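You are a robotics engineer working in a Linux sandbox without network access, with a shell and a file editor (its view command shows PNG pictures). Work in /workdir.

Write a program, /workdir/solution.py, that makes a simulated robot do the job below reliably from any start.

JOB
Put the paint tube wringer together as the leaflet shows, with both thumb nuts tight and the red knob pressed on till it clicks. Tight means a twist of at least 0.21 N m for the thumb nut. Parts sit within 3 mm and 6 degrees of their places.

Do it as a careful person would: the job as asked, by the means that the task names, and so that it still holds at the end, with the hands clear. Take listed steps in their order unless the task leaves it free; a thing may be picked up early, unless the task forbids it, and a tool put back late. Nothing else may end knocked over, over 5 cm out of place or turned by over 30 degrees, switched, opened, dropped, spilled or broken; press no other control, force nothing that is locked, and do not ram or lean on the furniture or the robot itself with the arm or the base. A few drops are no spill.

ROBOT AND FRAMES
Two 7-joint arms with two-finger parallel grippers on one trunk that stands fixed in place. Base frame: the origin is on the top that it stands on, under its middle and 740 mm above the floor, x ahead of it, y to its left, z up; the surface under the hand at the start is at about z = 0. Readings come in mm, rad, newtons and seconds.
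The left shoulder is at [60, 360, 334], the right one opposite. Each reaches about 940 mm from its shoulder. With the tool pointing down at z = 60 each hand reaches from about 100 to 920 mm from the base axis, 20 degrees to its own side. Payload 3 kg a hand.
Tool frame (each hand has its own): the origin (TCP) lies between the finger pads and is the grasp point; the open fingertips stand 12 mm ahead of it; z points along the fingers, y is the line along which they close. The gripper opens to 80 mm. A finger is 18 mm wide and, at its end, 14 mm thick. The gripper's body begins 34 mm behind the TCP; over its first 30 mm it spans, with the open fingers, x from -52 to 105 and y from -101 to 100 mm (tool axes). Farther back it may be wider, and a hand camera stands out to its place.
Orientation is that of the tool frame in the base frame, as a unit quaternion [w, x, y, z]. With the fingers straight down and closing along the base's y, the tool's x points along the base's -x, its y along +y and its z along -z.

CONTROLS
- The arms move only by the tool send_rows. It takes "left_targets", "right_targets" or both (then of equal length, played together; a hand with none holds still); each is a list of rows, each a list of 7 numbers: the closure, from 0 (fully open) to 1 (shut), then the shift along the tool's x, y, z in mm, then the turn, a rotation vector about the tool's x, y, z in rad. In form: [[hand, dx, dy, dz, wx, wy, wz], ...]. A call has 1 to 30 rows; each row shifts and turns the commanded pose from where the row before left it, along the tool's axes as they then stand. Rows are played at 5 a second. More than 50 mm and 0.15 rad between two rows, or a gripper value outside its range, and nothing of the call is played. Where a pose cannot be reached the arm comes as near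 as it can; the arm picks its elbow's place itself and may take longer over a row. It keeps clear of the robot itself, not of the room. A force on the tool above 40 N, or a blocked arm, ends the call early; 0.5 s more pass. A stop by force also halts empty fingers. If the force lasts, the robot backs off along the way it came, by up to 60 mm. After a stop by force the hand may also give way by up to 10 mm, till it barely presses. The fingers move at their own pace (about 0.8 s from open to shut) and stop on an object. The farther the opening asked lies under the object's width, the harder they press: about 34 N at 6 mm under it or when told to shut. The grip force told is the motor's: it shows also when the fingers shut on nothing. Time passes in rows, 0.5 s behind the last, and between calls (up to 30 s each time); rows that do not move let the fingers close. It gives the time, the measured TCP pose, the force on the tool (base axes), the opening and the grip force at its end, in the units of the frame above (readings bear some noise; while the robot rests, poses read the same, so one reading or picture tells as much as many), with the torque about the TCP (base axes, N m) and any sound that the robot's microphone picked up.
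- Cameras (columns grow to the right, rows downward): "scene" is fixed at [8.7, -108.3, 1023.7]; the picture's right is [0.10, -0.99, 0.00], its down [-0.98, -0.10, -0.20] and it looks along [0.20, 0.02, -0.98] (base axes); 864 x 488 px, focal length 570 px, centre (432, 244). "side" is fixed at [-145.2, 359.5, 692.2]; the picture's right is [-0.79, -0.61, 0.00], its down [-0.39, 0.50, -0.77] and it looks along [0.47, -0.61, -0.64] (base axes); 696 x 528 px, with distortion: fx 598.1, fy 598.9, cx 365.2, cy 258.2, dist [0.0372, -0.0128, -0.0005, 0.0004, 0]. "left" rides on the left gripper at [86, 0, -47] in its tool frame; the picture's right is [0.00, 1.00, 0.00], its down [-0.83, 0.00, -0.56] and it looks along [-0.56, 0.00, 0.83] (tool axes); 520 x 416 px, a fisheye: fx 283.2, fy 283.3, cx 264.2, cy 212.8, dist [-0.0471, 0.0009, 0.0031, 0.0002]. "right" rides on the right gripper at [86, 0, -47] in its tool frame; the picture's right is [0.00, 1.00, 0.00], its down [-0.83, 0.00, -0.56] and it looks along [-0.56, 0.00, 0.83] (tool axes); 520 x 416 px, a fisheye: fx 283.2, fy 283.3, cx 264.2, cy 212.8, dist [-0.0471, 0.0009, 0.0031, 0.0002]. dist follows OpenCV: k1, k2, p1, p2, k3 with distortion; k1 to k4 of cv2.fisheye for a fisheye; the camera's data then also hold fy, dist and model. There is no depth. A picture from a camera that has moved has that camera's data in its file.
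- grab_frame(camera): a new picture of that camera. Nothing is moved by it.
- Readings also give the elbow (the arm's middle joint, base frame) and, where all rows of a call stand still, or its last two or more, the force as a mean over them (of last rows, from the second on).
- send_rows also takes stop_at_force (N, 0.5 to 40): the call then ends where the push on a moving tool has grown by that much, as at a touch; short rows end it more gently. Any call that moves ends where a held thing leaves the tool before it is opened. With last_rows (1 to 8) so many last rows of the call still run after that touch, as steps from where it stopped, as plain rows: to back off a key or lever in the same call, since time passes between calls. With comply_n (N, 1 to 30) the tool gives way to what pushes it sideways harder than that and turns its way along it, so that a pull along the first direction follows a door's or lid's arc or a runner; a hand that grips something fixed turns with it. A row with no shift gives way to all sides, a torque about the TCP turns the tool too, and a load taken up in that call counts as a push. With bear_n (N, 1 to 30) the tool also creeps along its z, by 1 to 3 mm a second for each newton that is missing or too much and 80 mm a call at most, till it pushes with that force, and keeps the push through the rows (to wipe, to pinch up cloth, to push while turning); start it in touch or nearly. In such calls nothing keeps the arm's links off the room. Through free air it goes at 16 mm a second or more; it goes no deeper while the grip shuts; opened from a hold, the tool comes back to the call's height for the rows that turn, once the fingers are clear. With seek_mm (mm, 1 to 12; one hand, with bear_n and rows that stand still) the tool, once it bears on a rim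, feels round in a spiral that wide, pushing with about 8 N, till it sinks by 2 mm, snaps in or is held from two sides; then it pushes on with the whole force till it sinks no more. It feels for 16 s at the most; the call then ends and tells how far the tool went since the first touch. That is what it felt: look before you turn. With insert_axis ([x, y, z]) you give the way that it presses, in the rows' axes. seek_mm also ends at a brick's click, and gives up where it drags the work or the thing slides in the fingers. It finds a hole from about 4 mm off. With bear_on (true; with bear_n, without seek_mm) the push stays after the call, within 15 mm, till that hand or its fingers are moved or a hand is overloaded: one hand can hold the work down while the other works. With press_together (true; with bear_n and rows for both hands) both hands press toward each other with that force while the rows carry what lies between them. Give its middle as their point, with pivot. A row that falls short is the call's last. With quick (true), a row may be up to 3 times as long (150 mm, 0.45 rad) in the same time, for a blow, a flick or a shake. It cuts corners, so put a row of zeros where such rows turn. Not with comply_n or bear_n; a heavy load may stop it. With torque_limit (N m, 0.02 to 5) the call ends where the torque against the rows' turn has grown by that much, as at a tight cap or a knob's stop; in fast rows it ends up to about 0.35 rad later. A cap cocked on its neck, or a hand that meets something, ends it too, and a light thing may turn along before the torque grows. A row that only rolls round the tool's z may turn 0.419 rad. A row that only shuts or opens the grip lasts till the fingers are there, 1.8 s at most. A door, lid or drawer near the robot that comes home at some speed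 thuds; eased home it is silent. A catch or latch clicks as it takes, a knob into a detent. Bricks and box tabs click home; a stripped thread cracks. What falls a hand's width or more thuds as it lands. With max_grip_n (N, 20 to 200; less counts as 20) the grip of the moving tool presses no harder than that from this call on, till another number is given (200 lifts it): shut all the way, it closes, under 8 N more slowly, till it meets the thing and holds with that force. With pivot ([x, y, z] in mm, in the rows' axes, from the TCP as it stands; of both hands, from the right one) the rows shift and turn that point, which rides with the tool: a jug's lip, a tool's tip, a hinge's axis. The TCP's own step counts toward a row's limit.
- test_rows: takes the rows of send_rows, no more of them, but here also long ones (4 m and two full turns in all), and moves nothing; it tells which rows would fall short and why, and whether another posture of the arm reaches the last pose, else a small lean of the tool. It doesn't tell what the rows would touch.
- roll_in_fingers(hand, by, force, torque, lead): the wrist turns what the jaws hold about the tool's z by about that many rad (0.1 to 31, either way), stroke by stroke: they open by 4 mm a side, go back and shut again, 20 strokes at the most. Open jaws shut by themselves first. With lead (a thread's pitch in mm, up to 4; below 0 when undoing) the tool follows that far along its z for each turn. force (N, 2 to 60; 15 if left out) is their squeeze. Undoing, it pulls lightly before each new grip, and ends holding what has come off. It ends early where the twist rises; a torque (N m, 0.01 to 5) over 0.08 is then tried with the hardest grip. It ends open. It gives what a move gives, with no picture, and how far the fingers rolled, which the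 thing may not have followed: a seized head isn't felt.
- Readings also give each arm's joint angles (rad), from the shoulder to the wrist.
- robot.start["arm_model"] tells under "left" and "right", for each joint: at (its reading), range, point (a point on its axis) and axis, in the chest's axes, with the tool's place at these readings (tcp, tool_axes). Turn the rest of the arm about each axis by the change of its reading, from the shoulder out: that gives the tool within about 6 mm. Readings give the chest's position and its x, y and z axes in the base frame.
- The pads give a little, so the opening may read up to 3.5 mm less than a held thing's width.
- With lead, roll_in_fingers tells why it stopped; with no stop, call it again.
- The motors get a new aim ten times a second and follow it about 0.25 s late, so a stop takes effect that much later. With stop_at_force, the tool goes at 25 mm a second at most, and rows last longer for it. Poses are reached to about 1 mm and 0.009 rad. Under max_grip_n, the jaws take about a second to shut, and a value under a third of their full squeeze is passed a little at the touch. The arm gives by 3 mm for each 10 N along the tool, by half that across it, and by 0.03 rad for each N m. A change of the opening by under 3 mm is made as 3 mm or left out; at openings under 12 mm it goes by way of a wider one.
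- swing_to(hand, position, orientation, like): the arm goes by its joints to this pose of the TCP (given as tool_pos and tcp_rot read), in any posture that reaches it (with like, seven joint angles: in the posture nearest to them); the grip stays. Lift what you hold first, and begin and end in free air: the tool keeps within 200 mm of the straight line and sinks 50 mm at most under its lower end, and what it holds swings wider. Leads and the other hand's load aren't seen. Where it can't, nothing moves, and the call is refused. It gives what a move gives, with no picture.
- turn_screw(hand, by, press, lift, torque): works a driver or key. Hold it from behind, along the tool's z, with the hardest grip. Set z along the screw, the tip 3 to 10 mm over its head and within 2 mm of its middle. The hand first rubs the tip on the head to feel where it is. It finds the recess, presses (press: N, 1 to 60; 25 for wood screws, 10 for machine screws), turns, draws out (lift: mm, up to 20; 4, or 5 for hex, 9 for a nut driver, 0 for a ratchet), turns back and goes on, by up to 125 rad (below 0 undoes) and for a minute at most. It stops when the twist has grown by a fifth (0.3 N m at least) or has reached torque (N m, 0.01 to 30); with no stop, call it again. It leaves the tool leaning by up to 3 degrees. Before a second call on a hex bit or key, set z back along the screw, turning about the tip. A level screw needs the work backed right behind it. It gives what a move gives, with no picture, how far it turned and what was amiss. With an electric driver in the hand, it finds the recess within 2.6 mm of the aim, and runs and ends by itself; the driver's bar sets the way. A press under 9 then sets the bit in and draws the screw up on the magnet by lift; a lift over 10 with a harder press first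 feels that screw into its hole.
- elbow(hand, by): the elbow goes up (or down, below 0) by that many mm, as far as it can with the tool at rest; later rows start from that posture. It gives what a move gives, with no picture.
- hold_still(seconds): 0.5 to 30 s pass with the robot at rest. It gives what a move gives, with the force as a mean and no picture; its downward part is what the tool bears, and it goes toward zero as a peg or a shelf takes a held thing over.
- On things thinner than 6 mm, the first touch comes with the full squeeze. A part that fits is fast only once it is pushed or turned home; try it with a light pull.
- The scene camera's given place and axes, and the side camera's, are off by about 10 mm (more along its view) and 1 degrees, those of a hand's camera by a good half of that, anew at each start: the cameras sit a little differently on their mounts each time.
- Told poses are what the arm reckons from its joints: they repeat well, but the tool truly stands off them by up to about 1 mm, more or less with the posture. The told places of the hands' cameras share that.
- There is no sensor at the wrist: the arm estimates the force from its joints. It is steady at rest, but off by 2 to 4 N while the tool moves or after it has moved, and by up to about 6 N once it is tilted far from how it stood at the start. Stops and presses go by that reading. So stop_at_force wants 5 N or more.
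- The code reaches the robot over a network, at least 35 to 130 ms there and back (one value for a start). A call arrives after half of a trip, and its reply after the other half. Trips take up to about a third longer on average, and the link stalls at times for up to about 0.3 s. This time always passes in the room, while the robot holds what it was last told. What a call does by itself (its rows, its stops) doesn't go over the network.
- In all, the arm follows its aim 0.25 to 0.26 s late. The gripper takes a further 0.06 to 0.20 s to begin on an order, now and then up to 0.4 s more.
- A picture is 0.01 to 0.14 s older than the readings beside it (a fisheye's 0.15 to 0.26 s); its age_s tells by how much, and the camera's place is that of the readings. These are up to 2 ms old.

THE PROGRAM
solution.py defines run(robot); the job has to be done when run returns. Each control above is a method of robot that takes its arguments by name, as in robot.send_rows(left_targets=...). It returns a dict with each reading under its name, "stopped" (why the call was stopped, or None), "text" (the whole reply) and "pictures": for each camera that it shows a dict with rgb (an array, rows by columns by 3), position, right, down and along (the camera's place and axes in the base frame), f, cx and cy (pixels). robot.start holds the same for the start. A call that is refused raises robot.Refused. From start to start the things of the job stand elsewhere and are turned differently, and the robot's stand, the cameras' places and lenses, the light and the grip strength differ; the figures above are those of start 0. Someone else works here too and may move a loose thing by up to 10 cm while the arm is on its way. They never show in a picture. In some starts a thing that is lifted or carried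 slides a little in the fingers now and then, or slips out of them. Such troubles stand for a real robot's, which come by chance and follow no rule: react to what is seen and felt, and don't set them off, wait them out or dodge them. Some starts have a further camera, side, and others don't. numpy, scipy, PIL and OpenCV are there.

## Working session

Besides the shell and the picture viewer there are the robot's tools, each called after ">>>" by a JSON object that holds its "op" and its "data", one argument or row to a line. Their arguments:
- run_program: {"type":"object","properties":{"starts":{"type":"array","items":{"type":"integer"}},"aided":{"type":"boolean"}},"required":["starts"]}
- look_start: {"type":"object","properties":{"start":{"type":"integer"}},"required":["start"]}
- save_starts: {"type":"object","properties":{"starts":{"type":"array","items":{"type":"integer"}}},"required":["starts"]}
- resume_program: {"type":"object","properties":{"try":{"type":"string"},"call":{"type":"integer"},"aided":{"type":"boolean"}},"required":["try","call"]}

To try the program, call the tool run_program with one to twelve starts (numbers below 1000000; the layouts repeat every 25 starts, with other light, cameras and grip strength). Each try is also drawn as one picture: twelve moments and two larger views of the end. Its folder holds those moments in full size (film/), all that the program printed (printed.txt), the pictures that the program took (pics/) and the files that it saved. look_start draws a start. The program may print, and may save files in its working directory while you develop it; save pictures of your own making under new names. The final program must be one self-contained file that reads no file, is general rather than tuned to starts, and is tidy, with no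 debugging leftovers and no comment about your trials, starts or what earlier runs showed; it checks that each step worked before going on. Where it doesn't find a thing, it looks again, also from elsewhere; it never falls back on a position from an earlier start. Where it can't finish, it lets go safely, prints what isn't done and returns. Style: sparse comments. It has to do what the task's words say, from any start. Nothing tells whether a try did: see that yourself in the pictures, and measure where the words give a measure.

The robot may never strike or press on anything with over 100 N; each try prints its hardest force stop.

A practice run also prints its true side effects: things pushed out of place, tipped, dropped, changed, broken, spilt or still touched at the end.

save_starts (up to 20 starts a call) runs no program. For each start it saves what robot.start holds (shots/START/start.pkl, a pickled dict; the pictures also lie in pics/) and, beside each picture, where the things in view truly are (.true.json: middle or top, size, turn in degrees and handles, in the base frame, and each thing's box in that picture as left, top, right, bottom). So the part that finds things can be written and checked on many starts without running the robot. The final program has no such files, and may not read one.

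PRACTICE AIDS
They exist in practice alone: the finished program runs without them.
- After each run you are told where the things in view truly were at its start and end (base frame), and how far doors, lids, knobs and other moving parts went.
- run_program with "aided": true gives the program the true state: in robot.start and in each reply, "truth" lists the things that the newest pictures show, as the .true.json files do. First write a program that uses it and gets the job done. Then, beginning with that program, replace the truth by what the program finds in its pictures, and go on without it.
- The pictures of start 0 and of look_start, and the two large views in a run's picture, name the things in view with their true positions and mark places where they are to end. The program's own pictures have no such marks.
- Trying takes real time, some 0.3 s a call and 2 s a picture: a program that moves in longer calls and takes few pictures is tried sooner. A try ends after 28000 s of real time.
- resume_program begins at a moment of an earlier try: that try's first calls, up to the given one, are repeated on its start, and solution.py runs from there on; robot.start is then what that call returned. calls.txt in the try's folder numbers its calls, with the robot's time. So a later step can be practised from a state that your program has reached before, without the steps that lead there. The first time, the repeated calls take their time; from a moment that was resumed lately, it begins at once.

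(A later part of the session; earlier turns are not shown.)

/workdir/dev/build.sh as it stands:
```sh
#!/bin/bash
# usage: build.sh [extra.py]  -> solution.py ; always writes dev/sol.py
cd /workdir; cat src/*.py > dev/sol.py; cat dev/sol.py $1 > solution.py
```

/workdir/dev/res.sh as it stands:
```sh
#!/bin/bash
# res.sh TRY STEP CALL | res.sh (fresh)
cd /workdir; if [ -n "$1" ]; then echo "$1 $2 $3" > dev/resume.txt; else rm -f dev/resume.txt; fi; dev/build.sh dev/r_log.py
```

```bash
cd /workdir; cat src/g_wfind.py src/h_plan.py
```

```text
# ---------------------------------------------------------------- finding things

CELL = 2.0
RESTING = (30, 30, 0.3, 0.1, 0.1, 300)


class Chart:
    """The pictures laid out on a level plane over a part of the table."""

    def __init__(self, views, blockers, span, height):
        self.views, self.corner = views, np.array(span[::2], float)
        x, y = np.meshgrid(np.arange(span[0], span[1], CELL), np.arange(span[2], span[3], CELL))
        points = np.stack([x, y, np.full_like(x, height)], -1)
        self.pixels, self.weights = [], []
        if not views:
            raise Failed('no camera can get a view of the table')
        for view in views:
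            coarse = points[::4, ::4]
            seen = view.sees(coarse.reshape(-1, 3), blockers).reshape(coarse.shape[:2])
            seen = cv2.erode(seen.astype(np.uint8), np.ones((3, 3))).repeat(4, 0).repeat(4, 1)[:len(x), :x.shape[1]]
            rays = view.camera[:3, 3] - points
            self.pixels.append(view.project(points))
            self.weights.append(seen * (rays[..., 2] / (rays ** 2).sum(-1)) ** 3)
        self.weights = np.array(self.weights) / np.maximum(np.sum(self.weights, 0), 1e-30)

    def layers(self, colour):
        return np.array([view.colour(colour, pixels) for view, pixels in zip(self.views, self.pixels)])

    def blend(self, colour):
        return (self.layers(colour) * self.weights).sum(0).astype(np.float32)

    def bare(self):
        return ((self.layers('table') > 0.5) & (self.weights > 0)).any(0)

    def search(self, image, outlines, yaws, least, count):
        """Best matches of an outline that is filled in the image and clear around: (score, pose)."""
        size = int(max(np.linalg.norm(outline, axis=1).max() for outline in outlines) / CELL) + 5
        scores = []
        for yaw in yaws:
            fill = np.zeros((2 * size + 1,) * 2, np.float32)
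            for outline in outlines:
                corners = outline @ turn(EZ, np.radians(yaw))[:2, :2].T / CELL + size
                cv2.fillConvexPoly(fill, cv2.convexHull(np.round(16 * corners).astype(np.int32)), 1, shift=4)
            around = cv2.dilate(fill, np.ones((7, 7))) - fill
            scores.append(cv2.filter2D(image, -1, fill / fill.sum() - around / around.sum(), borderType=cv2.BORDER_REPLICATE))
        best, which, found = np.max(scores, 0), np.argmax(scores, 0), []
        while len(found) < count and best.max() > least:
            row, column = np.unravel_index(best.argmax(), best.shape)
            found.append(shift(*(self.corner + CELL * np.array([column, row]))) @ spin(EZ, yaws[which[row, column]]))
            cv2.circle(best, (int(column), int(row)), max(11, int(0.6 * size)), 0, -1)
        return found


def likeness(shape, colour, place, views, blockers, shifts=np.zeros((1, 3))):
    """For each shift: the share of edges and how much the shape's colour stands out from what is round it."""
    sums, counts = np.sum([view.evidence(shape, colour, place, shifts, blockers) for view in views], 0)
    edges, within, around = sums / np.maximum(counts, 1)
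    return edges, np.maximum(within - 0.6 * around, 0)


def judge(shape, colour, place, views, blockers, spread, reach=4, pivot=None, expected=None):
    """Fits a shape and tells how well edges and colour bear it out, from 0 to 1."""
    place, edges = fit(shape, place, views, blockers, spread, reach, pivot, expected)
    return place, np.sqrt(edges * likeness(shape, colour, place, views, blockers)[1][0])


def locate(shape, colour, guess, views, blockers, span, angle, spread=RESTING, pivot=None):
    """The best place and its score, among shifts over a span of the pivot's x and y and turns about its z."""
    pivot = shift(*carry(guess, shape.middle)) if pivot is None else pivot
    step = min(np.linalg.norm(view.camera[:3, 3] - pivot[:3, 3]) for view in views) / 120
    xs, ys = (step * np.arange(np.floor(low / step), np.ceil(high / step) + 1) for low, high in (span[:2], span[2:]))
    shifts = np.array([(x, y, 0) for x in xs for y in ys]) @ pivot[:3, :3].T
    turns = int(angle / min(12, 1.5 * np.degrees(step / shape.radius)))
    if shape.axis is not None and abs(pivot[:3, 2] @ guess[:3, :3] @ shape.axis) > 0.9:
        turns = 0
    tries = []
    for yaw in np.linspace(-angle, angle, 2 * turns + 1) if turns else [0]:
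        place = pivot @ spin(EZ, yaw) @ inverse(pivot) @ guess
        scores = np.prod(likeness(shape, colour, place, views, blockers, shifts), 0)
        tries.append((scores.max(), shift(*shifts[scores.argmax()]) @ place))
    tries.sort(key=lambda result: -result[0])
    return max((judge(shape, colour, place, views, blockers, spread, 4, pivot, guess if angle < 45 else place)
                for _, place in tries[:3]), key=lambda result: result[1])


def square(half):
    return -half, half, -half, half


def nearest(views, point, blockers, count=3):
    return sorted((view for view in views if view.sees(point[None], blockers)[0]),
                  key=lambda view: np.linalg.norm(view.camera[:3, 3] - point))[:count]


def identify(kind, guess, views, blockers, half):
    """Locates a part at any heading. The rollers are told apart, and end from end, by the long axle."""
    shape = SHORT_ROLLER.shape if kind is LONG_ROLLER else kind.shape
    near = nearest(views, carry(guess, shape.middle), blockers)
    if not near:
        return guess, 0.0
    place, score = locate(shape, kind.colour, guess, near, blockers, square(half), 90 if shape is SHORT_ROLLER.shape else 180)
    if shape is SHORT_ROLLER.shape:
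        ends = [place @ twist for _, twist in HALF_TURNS]
        axles = [np.sqrt(np.prod(likeness(LONG_AXLE, kind.colour, end, nearest(views, carry(end, LONG_AXLE.middle), blockers) or near,
                                          blockers))) for end in ends]
        long = np.clip(5 * max(axles) - 1, 0, 1)
        place, score = ends[np.argmax(axles)], min(score, long if kind is LONG_ROLLER else 1 - long)
    return place, score * any(view.shows(shape, place, blockers) for view in near)


def detect(kind, rest, views, blockers, span):
    """Places on the table where a part may lie in this rest, as (place, score)."""
    shape, found = kind.shape, []
    rest = shift(*-carry(rest, shape.middle)[:2]) @ rest
    chart = Chart(views, blockers, span, carry(rest, shape.middle)[2])
    outlines = [carry(rest, solid.corners)[:, :2] for solid in shape.solids]
    for guess in chart.search(chart.blend(kind.colour), outlines, range(0, 360, 15), 0.25, 5):
        found.append(identify(kind, guess @ rest, views, blockers, 16))
        if found[-1][1] > 0.78:
            break
    return found


# ---------------------------------------------------------------- planning

LIFT = 70.0


class Move:
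    """A straight-lined tool path from its far end (path[0]) inward, with what it is meant for.
    Once found feasible it has postures in which to begin it."""

    def __init__(self, cost, path, near=None, **purpose):
        self.cost, self.path, self.near, self.postures = cost, path, near, None
        self.__dict__.update(purpose)


def cheapest(moves):
    return sorted(moves, key=lambda move: move.cost)


class Room:
    def __init__(self, arms):
        self.arms = arms
        self.parts, self.clutter = [], Boxes()
        self.surveyed = False
        self.frame = self.leaflet = self.cradle = self.chock = None
        self.span = (-80.0, 740.0, min(-760.0, arms[0].tool[1, 3] - 140), 200.0)

    def other(self, arm):
        return next(other for other in self.arms if other is not arm)

    def field(self):
        return np.add(self.span, (30, -30, 15, 0))

    def loose(self):
        return [part for part in self.parts if not part.mounted]

    def fixtures(self):
        boxes = MAST_BOXES + FOOT_BOXES.at(pose(self.arms[0].chain.foot)) + FOOT_BOXES.at(pose(self.arms[1].chain.foot))
        return boxes if self.leaflet is None else boxes + LEAFLET_BOXES.at(self.leaflet)

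    def things(self, without=None, frame=True, holders=True):
        """Boxes round all that stands on the table."""
        boxes = self.fixtures()
        for place, fixture, wanted in ((self.frame, FRAME_BOXES, frame), (self.cradle, CRADLE_BOXES, holders),
                                       (self.chock, CHOCK_BOXES, holders)):
            if wanted and place is not None:
                boxes += fixture.at(place)
        for part in self.parts:
            if part is not without and all(part is not arm.held for arm in self.arms):
                boxes += part.kind.boxes.at(part.place, 0 if part.mounted else 0.5)
        return boxes

    def obstacles(self, without=None):
        """The things, the table, and all that has not been looked at."""
        _, far, right, left = self.span
        boxes = self.things(without) + Boxes(
            (-900, 1500, -2000, 1500, -100, -3), (-900, -200, -2000, 1500, 0, 1500), (far, 1500, -2000, 1500, 0, 1500), (-900, 1500, -2000, right, 0, 1500),
            (150, far, left, 1500, 0, 50), (380, far, left, 1500, 0, 270))
        if self.leaflet is None:
            boxes += Boxes((500, far, right, left, 0, 270), (380, 500, right, left, 0, 200))
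        if not self.surveyed:
            boxes += Boxes((0, 500, right, left, 0, 115 if self.frame is None else 55))
        return boxes

    def space(self, arm, opening=None, without=None):
        hand = HAND_BODY + finger_boxes(arm.width if opening is None else opening)
        if arm.held and opening is None:
            hand += arm.held.kind.boxes.at(arm.in_hand)
        return Space(arm, self.other(arm), self.obstacles(without), hand)

    def free_spots(self, part):
        """Open places on the table, on the way from the part to the frame: (cost, place)."""
        back, far, right, left = self.span
        points = np.array(list(product(np.arange(max(back + 100, 100), far - 100, 25), np.arange(right + 120, left - 60, 25), [0])))
        things = self.things(part) + self.clutter
        room = ball_gaps(points[None], part.kind.shape.radius, things.poses, things.halves)[0].min(1)
        high = ball_gaps(points[None] + (0, 0, 110), 50, things.poses, things.halves)[0].min(1)
        reach = np.min([np.linalg.norm(points - arm.chain.foot, axis=1) for arm in self.arms], 0)
        costs = (sum(np.linalg.norm(points - place[:3, 3], axis=1) for place in (part.place, self.frame)) / 250
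                 + np.maximum(50 - room, 0) / 10 + np.maximum(70 - high, 0) / 20 + np.maximum(290 - reach, 0) / 30)
        costs[room < 15] = np.inf
        spots = []
        while len(spots) < 6 and np.isfinite(costs.min()):
            spots.append((costs.min(), pose(points[costs.argmin()])))
            costs[np.linalg.norm(points - points[costs.argmin()], axis=1) < 100] = np.inf
        return spots


def feasible(space, moves, count=1, least=1.0):
    """The cheapest few of the moves that the hand has room for and the arm can follow."""
    moves = [move for move, gap in zip(moves, space.hand_gap(np.array([move.path[-1] for move in moves])))
             if gap > least] if moves else []
    if not moves:
        return []
    poses = [sampled(move.path, 18) for move in moves]
    poses = [np.r_[line, [stand_off(line[-1], line[-2:][0]) @ line[-1]]] for line in poses]
    for move, gaps in zip(moves, np.split(space.hand_gap(np.concatenate(poses)), np.cumsum([len(p) for p in poses])[:-1])):
        move.cost += squeeze(gaps.min()) if gaps.min() > least else np.inf
    found, refused = [], []
    for move in cheapest(moves):
        if not np.isfinite(move.cost) or len(found) >= count and move.cost > found[count - 1].cost - 1.5:
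            break
        if any(np.abs(move.path[-1] - tool)[:3, :3].max() < 0.08 and apart(move.path[-1], tool)[0] < 10 for tool in refused):
            continue
        q, costs = space.ways(move.path)
        if move.near is not None:
            costs = costs + 0.4 * np.linalg.norm(q - move.near, axis=1)
        if len(q):
            move.cost, move.postures = move.cost + costs.min(), q[np.argsort(costs)]
            found = cheapest(found + [move])
        else:
            refused.append(move.path[-1])
    return found


def seat_moves(room, arm, part, seat, hold, width, least=1.0):
    kind = part.kind
    moves = [Move(cost + extra, [room.frame @ seat @ out @ twist @ hold for out in entry], arm.q if arm.held else None)
             for cost, twist in kind.seat_turns for extra, entry in kind.entries]
    return feasible(room.space(arm, width + 6, part), moves, 3 if arm.held else 1, least)


def seat_grips(room, arm, part, seat):
    """The grips with which this arm can mount the part: (cost, hold, width, posture at the seat)."""
    return [(cost + move.cost, hold, width, move.postures[0]) for cost, hold, width in part.kind.grips
            for move in seat_moves(room, arm, part, seat, hold, width, 2.0)[:1]]


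def pick_move(cost, place, hold, near, lift=LIFT * EZ, **purpose):
    return Move(cost, [pose(lift) @ place @ hold, place @ hold], near, place=place, hold=hold, lift=lift, **purpose)


def direct_picks(room, arm, part, place, grips):
    """Ways to take the part from a place with a grip that also serves to mount it."""
    found = []
    for play, penalty in ((6, 0), (3, 2)):
        if grips and not found:
            opening = grips[0][2] + 2 * play
            moves = [pick_move(cost + extra + penalty, place @ twist, hold, near, arm=arm, part=part, width=width, opening=opening, rest=None)
                     for cost, hold, width, near in grips for extra, twist in part.kind.pick_turns]
            clear = table_gap(np.array([move.path[-1] for move in moves]), opening) > 1
            found = feasible(room.space(arm, opening, part), [move for move, good in zip(moves, clear) if good], 2)
    return found


def set_downs(kind, rest, holds, tilts):
    """Tool poses that leave the part on the table, that many degrees about the grip short of its rest."""
    tools = rest @ holds @ spin(EY, tilts)
    lowest = ((tools @ inverse(holds))[:, 2] @ np.c_[kind.shape.corners, np.ones(len(kind.shape.corners))].T).min(1)
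    return pose(np.outer(0.5 - lowest, EZ)) @ tools


def put_moves(room, arm, part, rest, hold, width, near):
    tilts = np.array([0, 4, -4, 8, -8, 12, -12, 16, -16])
    downs = set_downs(part.kind, rest, np.array([hold] * len(tilts)), tilts)
    k = np.argmax(table_gap(downs, width + 10) > 1)
    moves = [Move(cost, [shift(z=height) @ spot @ spin(EZ, yaw) @ downs[k] for height in (45, 0)], near,
                  place=spot @ spin(EZ, yaw) @ rest) for cost, spot in room.free_spots(part) for yaw in range(0, 360, 30)]
    return feasible(room.space(arm, width + 10, part), moves, 12)


def pinch_picks(room, arm, part, rest, pinch, opening, random, count=5000):
    """Draws random holds on a pair of faces, and betters the most promising ones step by step."""
    kind, space = part.kind, room.space(arm, opening, part)
    turning = kind.stage(part.place) > kind.stage(rest)
    drawn = random.integers(len(kind.pick_turns), size=count)
    extras, twists = (np.array(column)[drawn] for column in zip(*kind.pick_turns))
    tilts = random.choice([0, 0, 4, -4, 8, -8, 12, -12], count) * turning
    slants = random.choice([0, 0, 0.5, 1], count) * (part.middle[2] < 20)
    places, extras = part.place @ twists, extras + np.abs(tilts) / 4 + 2 * slants

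    def rate(holds, k):
        holds, costs, skews = pinch.rate(holds, kind.shape.middle)
        tools, skews = places[k] @ holds, np.degrees(rotate(places[k, :3, :3], skews))
        lifts = LIFT * (EZ - slants[k, None] * (EZ + tools[:, :3, 2]))
        costs += (extras[k] + 8 * (1 + tools[:, 2, 2])
                  + (1 + 2 * turning) * (np.abs(skews[:, 2]) / 8 + (skews[:, :2] ** 2).sum(1) / 30))
        gaps = np.minimum(table_gap(tools, opening), table_gap(set_downs(kind, rest, holds, tilts[k]), opening))
        hopeful = (gaps > -8) & (costs < 45)
        gaps[hopeful] = np.min([gaps[hopeful], 4 * box_gaps(holds[hopeful], space.hand, kind.boxes) - 3] + [
            space.hand_gap(pose(part_way * lifts[hopeful]) @ tools[hopeful]) for part_way in (0, 0.3, 0.8)], 0)
        return holds, lifts, np.where(gaps > 1, costs, np.inf), costs + squeeze(gaps) + 5 * (gaps < 1.5) + 100 * ~hopeful

    holds, _, _, marks = rate(pinch.holds(random, count), np.arange(count))
    k = np.argsort(marks + random.uniform(0, 30, count))[:120]
    holds = holds[k]
    for size in 0.8 ** np.arange(10):
        steps = random.normal(size=(4, len(k), 6)) * size * [3, 0, 3, 0.06, 0.15, 0.2] * (random.random((4, len(k), 6)) < 0.6)
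        steps[0] = 0
        tried = rate(np.concatenate([holds @ nudge(step) for step in steps]), np.tile(k, 4))
        best = tried[3].reshape(4, -1).argmin(0) * len(k) + np.arange(len(k))
        holds, lifts, costs, _ = (column[best] for column in tried)
    return feasible(space, [pick_move(cost, place, hold, None, lift, arm=arm, part=part, width=pinch.width, opening=opening, rest=rest)
                            for cost, place, hold, lift in zip(costs, places[k], holds, lifts) if cost < 45], 2)


def shift_picks(room, arm, part, rest, random):
    """Ways to take the part so that it can be put down elsewhere, in the given rest."""
    found = []
    for (play, penalty), pinch in product(((6, 0), (2.5, 3), (10, 3)), part.kind.pinches):
        if all(move.cost > 7 + penalty + pinch.cost for move in found):
            for move in pinch_picks(room, arm, part, rest, pinch, pinch.width + 2 * play, random):
                move.cost += penalty
                found.append(move)
    return cheapest(found)
```

```bash
cd /workdir; cat src/i_survey.py
```

```text
# ---------------------------------------------------------------- getting about and looking round

LENS_SPREAD = [4, 4, 6, 0.6, 0.6, 0.6]
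SWEEP = [(-50, 300, -90), (0, 300, -90), (50, 300, -90), (50, 300, 90), (0, 300, 90), (-50, 300, 90)]
SEARCH_ORDER = (LONG_ROLLER, SHORT_ROLLER, KNOB, BRIDGE, GUIDE, BLOCK, NUT)
FAINT, LIKELY, SURE, CERTAIN = 0.3, 0.45, 0.55, 0.66


class Scout:
    def __init__(self, robot):
        self.robot = robot
        self.right, self.left = Arm(robot, 'right'), Arm(robot, 'left')
        self.room = Room([self.right, self.left])
        self.random = np.random.default_rng(0)
        self.tumbled = set()
        self.focus = self.right.tool[:3, 3]

    def pause(self):
        reply = self.robot.hold_still(seconds=0.5)
        for arm in self.room.arms:
            arm.read(reply)

    def look(self, arm):
        self.pause()
        return View(self.robot.grab_frame(camera=arm.side)['pictures'][arm.side], arm, self.room.other(arm))

    def travel(self, arm, moves):
        """Takes the arm to the start of one of the moves, in a posture from which it can go through with it."""
        space = self.room.space(arm)
        for move in moves[:4]:
            tried = []
            for q in move.postures:
                if len(tried) == 3 or any(np.abs(q - other).max() < 0.5 for other in tried):
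                    continue
                tried.append(q)
                route = space.route(arm.q, q, arm.held is not None, self.random)
                if (route is not None and all(arm.swing(waypoint) for waypoint in route[:-1]) and arm.swing(q, move.path[0])
                        and (len(move.path) == 1 or arm.can_follow(move.path[1:]))):
                    return move
                print('  [no way]', route is None, end=' ')  # dbg
        raise Failed(f'the {arm.side} arm found no way')

    def go_to_any(self, arm, choices):
        self.travel(arm, feasible(self.room.space(arm), [Move(cost, [tool], arm.q) for cost, tool in choices], 3, 8))

    def view_of(self, arm, point, yaw, distance, blockers):
        """Goes to see a point from above, with the hand turned by about this yaw."""
        blockers = blockers + arm.links().without_near(arm.tool[:3, 3], 250)
        choices = []
        for turned, lean, further in product(range(-180, 180, 30), (0, 15, -20, -40), (0, 50)):
            tool = grip(point, yaw + turned, lean, distance + further)
            if not blockers.hide(point[None], carry(tool, CAMERA_AT))[0]:
                choices.append((max(lean / 8, -lean / 20) + further / 25 + abs(turned) / 15, tool))
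        self.go_to_any(arm, choices)
        return self.look(arm)

    def views_of(self, arm, point, yaws, distance=130, blockers=None):
        views, blockers = [], blockers or self.room.things().without_near(point, 8)
        for yaw in yaws:
            with contextlib.suppress(Failed):
                views.append(self.view_of(arm, point, yaw, distance, blockers))
        return views

    def park(self, arm):
        side = 1 if arm is self.left else -1
        if apart(arm.tool, arm.parked)[0] > 5:
            self.go_to_any(arm, [(abs(bearing - 40) / 20 + abs(yaw) / 90, pose(arm.chain.foot) @ spin(EZ, side * bearing)
                                  @ grip((330, 0, 420), yaw, 0, 0)) for bearing in (40, 20, 0) for yaw in (0, 45, -45)])
            arm.parked = arm.tool

    def sweep(self, stations):
        views = []
        for bearing, radius, yaw in stations:
            with contextlib.suppress(Failed):
                self.go_to_any(self.right, [
                    (cost, pose(self.right.chain.foot) @ spin(EZ, bearing + offset) @ grip((radius, 0, height), yaw, -12, 0))
                    for cost, offset, height in ((0, 0, 305), (2, 0, 340), (4, -0.2 * bearing, 340))])
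                views.append(self.look(self.right))
        return views

    def random_sweep(self):
        return self.sweep([(bearing + self.random.uniform(-12, 12), self.random.uniform(280, 400),
                            self.random.choice([-140, -90, -45, 0, 45, 90, 140])) for bearing in range(-75, 76, 30)])

    def survey(self):
        self.left.move(shift(z=max(0, 390 - self.left.tool[2, 3])) @ self.left.tool)
        self.park(self.left)
        views = self.sweep(SWEEP)
        for tries_left in (2, 1, 0):
            try:
                self.find_table(views)
                self.find_leaflet(views)
                views += self.find_frame(views)
                break
            except Failed:
                if not tries_left:
                    raise
                views += self.random_sweep()
        self.find_table(views)
        self.find_leaflet(views)
        self.search(views)

    def find_table(self, views):
        chart = Chart(views, Boxes(), (-200, 900, -1200, self.room.span[3]), 0)
        bare = cv2.morphologyEx((chart.blend('table') > 0.7).astype(np.uint8), cv2.MORPH_OPEN, np.ones((15, 15)))
        xs, ys = (chart.corner[axis] + CELL * np.flatnonzero(bare.sum(axis) * CELL > 100) for axis in (0, 1))
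        if not len(xs) or not len(ys):
            raise Failed('the table was not found')
        self.room.span = (xs[0], xs[-1] - 10, ys[0] + 10, self.room.span[3])

    def find_leaflet(self, views):
        """The leaflet stands on the table like a tent; its foot shows as a long straight end of the bare top."""
        room = self.room
        chart = Chart(views, Boxes(), (200, room.span[1] - 90, room.span[2], room.span[3] + 200), 0)
        covered = chart.blend('grey') * ~chart.bare()
        strip = np.array([(0, -210), (40, -210), (40, 210), (0, 210)])
        found = [guess for guess in chart.search(covered, [strip], range(-30, 31, 2), 0.15, 3) if guess[1, 3] < room.span[3] - 100]
        if found:
            place, score = judge(LEAFLET_SHAPE, 'grey', found[0], views, Boxes(), (15, 30, 1, 0.3, 2, 5), 20)
            print('leaflet', round(score, 2), place[:2, 3].round(), round(heading(place)))  # dbg
            room.leaflet = place if score > 0.25 else None

    def find_frame(self, views):
        room = self.room
        chart = Chart(views, room.things(), room.field(), 8)
        plate = FRAME_SHAPE.solids[0].corners[:, :2] - FRAME_SHAPE.middle[:2]
        for guess in chart.search(chart.blend('blue'), [plate], range(-90, 90, 5), 0.3, 2):
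            room.frame = guess @ shift(*-FRAME_SHAPE.middle[:2])
            with contextlib.suppress(Failed):
                return self.calibrate(self.right)
        room.frame = None
        raise Failed('the frame was not found')

    def calibrate(self, arm):
        """Fits the way the arm's camera sits on its mount, and with the first camera the frame's place."""
        room, middle = self.room, shift(*FRAME_SHAPE.middle[:2])
        views = self.views_of(arm, carry(room.frame, FRAME_SHAPE.middle), (90, 0, -90, 180), blockers=room.fixtures())
        if len(views) < 2:
            raise Failed(f'the {arm.side} camera cannot get over the frame')
        blockers, results = room.things(frame=False), []
        for attempt in range(24):
            scatter = self.random.normal(size=8) * [3, 3, 5, 0, 0, 0, 4, 4] * (attempt > 0)
            turned = (0, 0, 180, 0, 90, -90)[attempt % 6] * (arm is self.right)
            arm.lens, place = nudge(scatter[:6]), room.frame @ middle @ shift(*scatter[6:]) @ spin(EZ, turned) @ inverse(middle)
            for reach in (20, 10, 6):
                place, share = fit(FRAME_SHAPE, place, views, blockers, (15, 15, 0.7, 0.3, 0.3, 20), reach, lens_spread=LENS_SPREAD)
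            results.append((share, place, arm.lens))
            if share > 0.62:
                break
        share, place, arm.lens = max(results, key=lambda result: result[0])
        print(f'{arm.side} camera fitted, share {share:.2f}', attempt, twist(arm.lens).round(3), place[:3, 3].round(1), round(heading(place), 2))  # dbg
        if share < 0.45:
            raise Failed(f'the {arm.side} camera does not make out the frame')
        arm.calibrated = True
        if arm is self.right:
            room.frame = place
        return views

    def missing(self):
        needed, known = [kind for kind, _ in STEPS], [part.kind for part in self.room.parts]
        return [kind for kind in SEARCH_ORDER for _ in range(needed.count(kind) - known.count(kind))]

    def refresh(self, views):
        """Brings the places of the loose parts up to date, and forgets those that are seen to be gone."""
        room = self.room
        for part in room.loose():
            kind, blockers = part.kind, room.things(part)
            near = [view for view in nearest(views, part.middle, blockers)
                    if np.linalg.norm(view.camera[:3, 3] - part.middle) < 330 and view.shows(kind.shape, part.place, blockers)]
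            if near:
                place, score = locate(kind.shape, kind.colour, part.place, near, blockers, square(6), 8)
                if score > LIKELY and max(apart(place, part.place)) < 4:
                    self.note(part, place)
                else:
                    print('  gone:', kind.name, round(score, 2))  # dbg
                    room.parts.remove(part)

    def search(self, views):
        """Finds the parts that are missing, looking on from elsewhere if need be."""
        self.room.surveyed, dismissed = False, []
        for lap in range(3):
            if (lap or not views) and self.missing():
                views = views[-12:] + self.random_sweep()
            for kind in self.missing():
                self.find_part(kind, views, lap > 0 or kind in self.tumbled, dismissed)
        self.room.surveyed = True

    def find_part(self, kind, views, any_rest, dismissed):
        room = self.room
        rests = [kind.stocked] + [rest for _, rest in kind.rests if any_rest and rest is not kind.stocked]
        holders = kind not in (LONG_ROLLER, SHORT_ROLLER, KNOB)
        things, taken = room.things(), room.things(frame=False, holders=holders)
        found = sorted((result for rest in rests for result in detect(kind, rest, views, things, room.field())),
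                       key=lambda result: -result[1])
        print(kind.name, [(round(float(score), 2), *place[:2, 3].round().tolist()) for place, score in found[:3]])  # dbg
        looks_left = 3
        for place, score in found:
            part = Part(kind, place)
            if score < FAINT or not looks_left:
                return
            if (taken.distances(np.r_[part.middle[:2], 3]).min() < 6
                    or any(key == (kind, any_rest) and np.linalg.norm(part.middle - point) < 20 for key, point in dismissed)):
                continue
            dismissed.append(((kind, any_rest), part.middle))
            if score < CERTAIN or any_rest:
                place, score = self.examine(kind, part.middle, rests)
                looks_left -= 1
            if score > SURE and box_gaps(place[None], kind.boxes, room.things(holders=holders))[0] > -4:
                room.parts.append(part)
                return self.note(part, place)

    def examine(self, kind, point, rests):
        """Looks closely from three sides to tell in which rest, and where exactly, a part lies."""
        room = self.room
        views, blockers = self.views_of(self.right, point, (50, -70, 170), 85), room.things(holders=False)
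        if np.abs(carry(inverse(room.frame), point)[:2] - FRAME_SHAPE.middle[:2]).max() < 80:
            rests = rests + [shift(z=8.4) @ rest for rest in rests]
        results = [identify(kind, shift(*(point - carry(rest, kind.shape.middle))[:2]) @ rest, views, blockers, 13)
                   for rest in rests]
        print('  examined', [round(float(score), 2) for _, score in results])  # dbg
        return max(results, key=lambda result: result[1])

    def note(self, part, place):
        room, height = self.room, place[2, 3]
        part.place = place
        level = shift(*place[:3, 3]) @ spin(EZ, heading(place))
        if part.kind is LONG_ROLLER and 22 < height < 27:
            room.cradle = level @ shift(-28)
        elif part.kind is SHORT_ROLLER and 22 < height < 27 and room.cradle is not None:
            room.cradle = level @ spin(EZ, 180 * (level[:3, 0] @ room.cradle[:3, 0] < 0)) @ shift(28)
        elif part.kind is KNOB and 26 < height < 32:
            room.chock = level
```

```bash
cd /workdir; cat src/j_job.py
```

```text
# ---------------------------------------------------------------- the job

PITCH = 1.0
RUN_DOWN_TORQUE = 0.25
NIP_TORQUES = (0.42, 0.33, 0.27)


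def plane_along(point, normal, direction):
    """Axes at a point with z along the normal and y as near as can be to the direction."""
    x = np.cross(direction, normal)
    x /= np.linalg.norm(x)
    return pose(point, np.array([x, np.cross(normal, x), normal]).T)


def squared(in_hand):
    """The closing fingers turn a part till its nearest axis lies along their way."""
    axis = in_hand[:3, np.abs(in_hand[1, :3]).argmax()]
    return nudge(np.r_[0, 0, 0, np.cross(axis, EY) * np.sign(axis[1])]) @ in_hand


def short_of(arm, target, way):
    return (target - arm.tool)[:3, 3] @ way


def slide(arm, target, way, short, force):
    """Moves the hand along the way till it is that far short of the target, or meets something."""
    arm.move(shift(*(short_of(arm, target, way) - short) * way) @ arm.tool, speed=15, stop_at_force=force)


class Job(Scout):
    def shifts_of(self, parts, room):
        """Ways to take any of the parts, to put it down more handily and nearer to the right way up."""
        picks = []
        for turning, (arm, toll), part in product((True, False), ((self.right, 11), (self.left, 13)), parts):
            stage, rest = part.kind.lie(part.place)
            toll += 10 * (stage + part.shifts) + 14 * (not turning)
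            if (turning or stage) and all(move.cost > toll + 4 for move in picks):
                self.park(room.other(arm))
                if turning:
                    rest = next(better for lower, better in part.kind.rests if lower == max(stage - 1, 0))
                for move in shift_picks(room, arm, part, rest, self.random):
                    move.cost += toll
                    picks.append(move)
        return cheapest(picks)

    def hemmed_in(self):
        """Ways to take a part from beside the frame that would be hard to get at once the wringer has grown."""
        room, kinds = self.room, [kind for kind, _ in STEPS]
        for part in room.loose():
            turn_at = kinds.index(part.kind)
            if turn_at and not part.cleared and np.linalg.norm((part.place - room.frame)[:2, 3]) < 170:
                later = copy.copy(room)
                later.parts = ([Part(kind, room.frame @ seat) for kind, seat in STEPS[:turn_at + (kinds.count(part.kind) > 1)]]
                               + [other for other in room.parts if kinds.index(other.kind) >= turn_at])
                cost = min((move.cost for move in self.shifts_of([part], later)), default=np.inf)
                picks = self.shifts_of([part], room) if cost > 19 else []
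                print('hemmed', part.kind.name, round(cost, 1), picks and round(picks[0].cost, 1))  # dbg
                if picks and picks[0].cost < cost - 2:
                    return picks
                part.cleared = True
        return []

    def choose(self, kind, seat):
        """The best ways to take a part of this kind straight to its seat, or else to shift it or another."""
        room = self.room
        parts = [part for part in room.loose() if part.kind is kind]
        if not parts:
            raise Failed(f'no {kind.name} is in sight')
        self.grips, picks = {}, self.hemmed_in() if room.parts == room.loose() else []
        if picks:
            return picks
        for arm, toll in ((self.right, 0), (self.left, 3)):
            self.park(room.other(arm))
            self.grips[arm] = [(cost + toll, *rest) for cost, *rest in seat_grips(room, arm, parts[0], seat)]
            for part in parts:
                picks += direct_picks(room, arm, part, part.place, self.grips[arm])
            if picks and cheapest(picks)[0].cost < 11 + 10 * min(part.shifts for part in parts):
                return cheapest(picks)
        if any(self.grips.values()):
            picks += self.shifts_of(parts, room)
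        if not picks:
            self.grips = {}
            points = [part.middle for part in parts] + [room.frame[:3, 3]]
            picks = self.shifts_of([other for other in room.loose() if other not in parts and not other.shifts
                                    and np.linalg.norm(other.middle - points, axis=1).min() < 130], room)
        if not picks:
            raise Failed(f'no hand can get at the {kind.name}')
        return cheapest(picks)

    def hover(self, picks):
        """Goes over a part and looks at it again. Returns the move, or None if that has to be planned anew."""
        room, arm = self.room, picks[0].arm
        self.park(room.other(arm))
        if not arm.calibrated:
            self.calibrate(arm)
        arm.open_to(picks[0].opening)
        move = self.travel(arm, [move for move in picks if move.arm is arm and move.opening == picks[0].opening])
        part, kind, blockers = move.part, move.part.kind, room.things(move.part, holders=False)
        self.focus, view = part.middle, self.look(arm)
        print(kind.name, arm.side, 'direct' if move.rest is None else 'shift', round(move.cost, 1), 'at', arm.reply['clock'])  # dbg
        if not view.shows(kind.shape, move.place, blockers):
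            view = self.view_of(arm, part.middle, heading(arm.tool), 100, blockers)
            self.travel(arm, [move])
        place, score = locate(kind.shape, kind.colour, move.place, [view], blockers, square(10), 12)
        print(f'  above: {score:.2f}', twist(inverse(move.place) @ place).round(2))  # dbg
        moved = max(apart(place, move.place)) > 3.5
        if score < (CERTAIN if moved else SURE):
            room.parts.remove(part)
            raise Failed(f'the {kind.name} is not where it was')
        self.note(part, place)
        move.view = view
        return None if moved else move

    def take(self, move):
        arm, part, kind = move.arm, move.part, move.part.kind
        place, blockers = part.place, self.room.things(part, holders=False)
        arm.settle_at(pose(move.lift) @ place @ move.hold, 100, 0.6)
        arm.feel_to(place @ move.hold)
        view = self.look(arm)
        if view.shows(kind.shape, place, blockers):
            place, _ = fit(kind.shape, place, [move.view, view], blockers, (2, 2, 1.5, 0.3, 0.3, 2), 6)
            place, edges = fit(kind.shape, place, [view], blockers, (0.5, 0.5, 0.5, 0.3, 0.3, 1), 3)
            print(f'  down: {edges:.2f}', twist(inverse(part.place) @ place).round(2))  # dbg
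            if edges < 0.55 and likeness(kind.shape, kind.colour, place, [view], blockers)[1][0] < 0.25:
                raise Failed(f'the {kind.name} is not between the fingers')
            if apart(arm.tool, place @ move.hold)[0] > 0.5:
                arm.move(place @ move.hold, speed=25, stop_at_force=8)
        arm.in_hand = arm.as_taken = squared(inverse(arm.tool) @ place)
        arm.open_to(0)
        arm.play(arm.still(2))
        if not max(move.width - 5, 1) < arm.width < (move.width + 3 if move.rest is None else move.opening - 1):
            raise Failed(f'the fingers did not close well on the {kind.name}')
        arm.held, arm.held_width = part, arm.width
        arm.back_out()
        self.check_grip(arm)

    def check_grip(self, arm):
        part = arm.held
        if arm.width < arm.held_width - min(4, arm.held_width / 2):
            arm.held = None
            self.lose(part, arm.tool[:3, 3])
            raise Failed(f'the {part.kind.name} slipped out of the fingers')

    def lose(self, part, near):
        self.room.parts.remove(part)
        self.tumbled.add(part.kind)
        self.focus = near

    def inspect_load(self, arm, view):
        """Finds how the held part sits in the fingers, where it may have slid or turned."""
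        self.check_grip(arm)
        kind, tool, blockers = arm.held.kind, view.tool, self.room.things()
        if not view.shows(kind.shape, tool @ arm.in_hand, blockers):
            return
        pivot = plane_along(carry(tool, (0, 0, 5)), tool[:3, 1], -EZ)
        # From so close, bright parts mirror their surroundings, and only edges count.
        place, score = judge(kind.shape, None, tool @ arm.in_hand, [view], blockers, (0.7, 1, 1, 0.6, 0.6, 1), 3, pivot)
        for span, angle in (((-2, 2, -2, 12), 14), ((-6, 6, -6, 14), 40)):
            slid, better = locate(kind.shape, None, tool @ arm.as_taken, [view], blockers, span, angle,
                                  (0.7, 4, 1.2, 0.8, 0.8, angle / 3), pivot)
            print(f'  in hand: {score:.2f}/{better:.2f}', end='')  # dbg
            if better > score + 0.05:
                place, score = slid, better
            if score > 0.8:
                break
        if score < 0.62:
            raise Failed(f'the {kind.name} has moved in the fingers')
        arm.in_hand = inverse(tool) @ place
        print('', (arm.in_hand[:3, 3] - arm.as_taken[:3, 3]).round(1), np.degrees(rotvec(arm.in_hand[:3, :3] @ arm.as_taken[:3, :3].T)).round(1), end='')  # dbg

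    def align(self, arm, seat):
        """Places the held part and the frame from one picture, and returns the frame's place."""
        room, view = self.room, self.look(arm)
        self.inspect_load(arm, view)
        blockers = room.things(frame=False) + arm.held.kind.boxes.at(arm.tool @ arm.in_hand, 1.5)
        frame, share = fit(FRAME_SHAPE, room.frame, [view], blockers, (1.5, 1.5, 1.5, 0.2, 0.2, 0.4), 4, room.frame @ seat)
        print(f'  frame: {share:.2f}', twist(inverse(room.frame) @ frame)[:3].round(1))  # dbg
        return frame if share > 0.3 else room.frame

    def let_go(self, arm, play):
        arm.open_to(min(arm.width + 1 + play, 80))
        arm.play(arm.still(2))
        arm.held = None

    def put_down(self, arm, rest, choosy):
        room, part, kind = self.room, arm.held, arm.held.kind
        moves = put_moves(room, arm, part, rest, inverse(arm.in_hand), arm.width, arm.q)
        if choosy and kind.stage(rest) == 0:
            for move in moves[:12]:
                move.cost += min((pick.cost for each, grips in self.grips.items()
                                  for pick in direct_picks(room, each, part, move.place, grips)), default=30)
            moves = cheapest(moves[:12])
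        move = self.travel(arm, moves)
        place = move.path[-1] @ arm.in_hand
        with contextlib.suppress(Failed):
            self.inspect_load(arm, self.look(arm))
        if not arm.held:
            raise Failed(f'the {kind.name} slipped out of the fingers')
        arm.way_out.append(arm.tool)
        arm.move(shift(z=-2) @ place @ inverse(arm.in_hand), speed=50, stop_at_force=6)
        print('  put down', (arm.tool @ arm.in_hand - place)[:3, 3].round(1), move.place[:3, 3].round())  # dbg
        if choosy and (arm.tool @ arm.in_hand - place)[2, 3] > 4:
            room.clutter += kind.boxes.at(move.place, 15)
            raise Failed(f'something lies under the {kind.name}')
        self.let_go(arm, 8)
        arm.back_out()
        turned = kind.stage(part.place) > 0
        part.place, part.shifts, part.cleared = move.place, part.shifts + 1, True
        view, blockers, score = self.look(arm), room.things(part), 1
        if view.shows(kind.shape, part.place, blockers):
            part.place, score = locate(kind.shape, kind.colour, move.place, [view], blockers, square(10), 45)
            print(f'  lies: {score:.2f}', twist(inverse(move.place) @ part.place).round(2))  # dbg
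        if turned or score < CERTAIN:
            self.lose(part, move.place[:3, 3])
            raise Failed(f'the {kind.name} may not lie as it was put down')

    def present(self, arm, seat):
        """Brings the held part up to its seat. Returns where the tool has to go from there, and which way."""
        room, hold = self.room, inverse(arm.in_hand)
        choices = (seat_moves(room, arm, arm.held, seat, spin(hold[:3, 1], tilt) @ hold, arm.width + 1, 0)
                   for tilt in (0, 1.5, -1.5, 3, -3))
        move = self.travel(arm, next(filter(None, choices), []))
        *approach, release = [inverse(room.frame) @ tool @ arm.in_hand for tool in move.path]
        frame = self.align(arm, seat)
        for place in approach[1:]:
            arm.feel_to(frame @ place @ inverse(arm.in_hand))
        frame = self.align(arm, seat)
        arm.settle_at(frame @ approach[-1] @ inverse(arm.in_hand), 20, 0.3)
        arm.way_out.append(arm.tool)
        arm.held.place = room.frame @ seat
        way = frame[:3, :3] @ (release - approach[-1])[:3, 3]
        return frame @ release @ inverse(arm.in_hand), way / np.linalg.norm(way)

    def mount(self, arm, seat):
        part = arm.held
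        engage = {NUT: self.start_nut, KNOB: self.press_on}.get(part.kind, self.slide_in)
        for tries_left in (2, 1, 0):
            try:
                target, way = self.present(arm, seat)
                engage(arm, target, way)
                break
            except Failed as trouble:
                print(' ', trouble)  # dbg
                if not (tries_left and arm.held):
                    raise
                self.check_grip(arm)
                arm.back_out()
                arm.move(shift(z=25) @ arm.tool, speed=50, stop_at_force=15)
                self.inspect_load(arm, self.look(arm))
        if part.kind is NUT:
            self.tighten(arm, target, way)
        else:
            self.let_go(arm, 6)
        arm.back_out()
        self.confirm(arm, part, way)

    def slide_in(self, arm, target, way):
        # A part that is let go above its seat meets nothing that it could be pressed against.
        beyond = 0 if apart(target @ arm.in_hand, arm.held.place)[0] > 3 else 2
        for _ in range(4):
            before = short_of(arm, target, way)
            slide(arm, target, way, -beyond, 14)
            print('  in:', bool(arm.reply['stopped']), (arm.tool - target)[:3, 3].round(1), arm.force)  # dbg
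            self.check_grip(arm)
            if short_of(arm, target, way) > max(1.5, before - 1):
                arm.press(way, 12, 3)
                print('  seek:', (arm.tool - target)[:3, 3].round(1), tail(arm))  # dbg
            if short_of(arm, target, way) < 1.5:
                return
        if short_of(arm, target, way) > 4:
            raise Failed(f'the {arm.held.kind.name} does not go in')

    def start_nut(self, arm, target, way):
        arm.move(target, speed=15, stop_at_force=6)
        print('  touch:', (arm.tool - target)[:3, 3].round(1), arm.force)  # dbg
        if short_of(arm, target, way) > 8.7:
            arm.press(way, 8, 3)
            print('  seek:', (arm.tool - target)[:3, 3].round(1), tail(arm))  # dbg
        self.check_grip(arm)
        if not 2 < short_of(arm, target, way) < 8.7:
            raise Failed('the thumb nut does not go on its stud')

    def tighten(self, arm, target, way):
        """Runs the nut down and nips it up as hard as the fingers' grip allows."""
        part, arm.held, to_go = arm.held, None, short_of(arm, target, way)
        for _ in range(10):
            reached = arm.roll(by=31, lead=PITCH, torque=RUN_DOWN_TORQUE)
            to_go -= PITCH * arm.reply['fingers rolled'] / (2 * np.pi)
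            # The hand creeps over the strokes, so its height is set anew.
            if to_go < (2.5 if reached else -2):
                slide(arm, target, way, 0.5, 8)
                if any(arm.roll(by=1.2, force=60, torque=torque) for torque in NIP_TORQUES):
                    return
            slide(arm, target, way, 3.5, 8)
        arm.open_to(0)
        if arm.width > arm.held_width / 2:
            raise Stuck('the thumb nut does not get tight')
        self.lose(part, part.middle)
        raise Failed('the thumb nut came off its stud')

    def press_on(self, arm, target, way):
        arm.clicked = False
        arm.move(target, speed=15, stop_at_force=8)
        print('  touch:', (arm.tool - target)[:3, 3].round(1), arm.force)  # dbg
        for _ in range(3):
            arm.press(way, 30, 3)
            print('  press:', (arm.tool - target)[:3, 3].round(1), arm.force, arm.clicked, tail(arm))  # dbg
            self.check_grip(arm)
            if arm.clicked:
                return
        raise Failed('the red knob does not click')

    def confirm(self, arm, part, way):
        """Checks by sight that a part has come to rest in its seat."""
        room, kind, seated = self.room, part.kind, part.place
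        blockers, pivot = room.things(part), plane_along(part.middle, room.frame[:3, 0], -way)
        views, place, score = [self.look(arm)], seated, 0
        for yaws in ((), (0, 130, -130)):
            views = [view for view in views + self.views_of(arm, part.middle, yaws, 110, room.things(part, frame=False))
                     if view.shows(kind.shape, seated, blockers)]
            if views:
                place, score = locate(kind.shape, kind.colour, seated, views, blockers, (-1, 1, -2, 22), 10, (1, 6, 0.7, 1, 2, 4), pivot)
            distance, angle = apart(place, seated)
            print(f'  seated: {score:.2f}', len(views), (place - seated)[:3, 3].round(1), round(angle, 1))  # dbg
            if score > LIKELY and distance < 2.8 and angle < 5:
                break
        else:
            # The nut's twist and the knob's click have already told that they are home.
            if kind not in (NUT, KNOB):
                part.place, self.focus = place, part.middle
                if score < SURE:
                    self.lose(part, part.middle)
                raise Failed(f'the {kind.name} does not sit in its place')
        part.mounted = True

    def empty_hands(self):
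        self.pause()
        for arm in self.room.arms:
            part = arm.held
            with contextlib.suppress(Failed):
                if part:
                    self.check_grip(arm)
                    arm.back_out()
                    upward = (arm.tool @ arm.in_hand)[2, :3]
                    self.put_down(arm, max((rest for _, rest in part.kind.rests), key=lambda rest: rest[2, :3] @ upward), False)
            if arm.held:
                arm.way_out.append(arm.tool)
                arm.move(shift(z=-arm.tool[2, 3]) @ arm.tool, speed=50, stop_at_force=6)
                self.lose(part, arm.tool[:3, 3])
            if arm.closure == 1:
                self.let_go(arm, 6)
            arm.back_out()

    def recover(self):
        """Gets the hands empty and clear, and takes stock of the table anew."""
        self.empty_hands()
        self.park(self.left)
        self.room.surveyed = False
        views = self.views_of(self.right, self.focus * [1, 1, 0], (0, 110, -110), 190)
        self.refresh(views)
        self.search(views)

    def step(self, kind, seat):
        searches_left = 2
        for _ in range(16):
            try:
                move = self.hover(self.choose(kind, seat))
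                if move is None:
                    continue
                self.take(move)
                if move.rest is None:
                    return self.mount(move.arm, seat)
                self.put_down(move.arm, move.rest, True)
            except Failed as trouble:
                print(f'{trouble}; looking again')
                self.recover()
                if all(part.kind is not kind for part in self.room.loose()):
                    self.tumbled.add(kind)
                    searches_left -= 1
                    if searches_left < 0:
                        raise Stuck(f'the {kind.name} was not found')
        raise Stuck(f'the {kind.name} could not be mounted')


def tail(arm):  # dbg
    return arm.reply['text'].split('chest axes')[-1].split('\n', 1)[-1].replace('\n', ' | ')[:300]  # dbg
  # dbg
  # dbg
def run(robot):
    job, steps = Job(robot), list(STEPS)
    try:
        job.survey()
        while steps:
            job.step(*steps[0])
            steps.pop(0)
        print('The wringer is put together.')
    except (Failed, Stuck, robot.Refused) as trouble:
        print(f'Stopped, since {trouble}. Not done:', ', '.join(kind.name for kind, _ in steps))
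    with contextlib.suppress(Failed, robot.Refused):
        job.empty_hands()
        job.park(job.left)
        job.park(job.right)
```

```bash
cd /workdir; dev/res.sh; cp -r src /tmp/src_032
```

```text
(no output)
```

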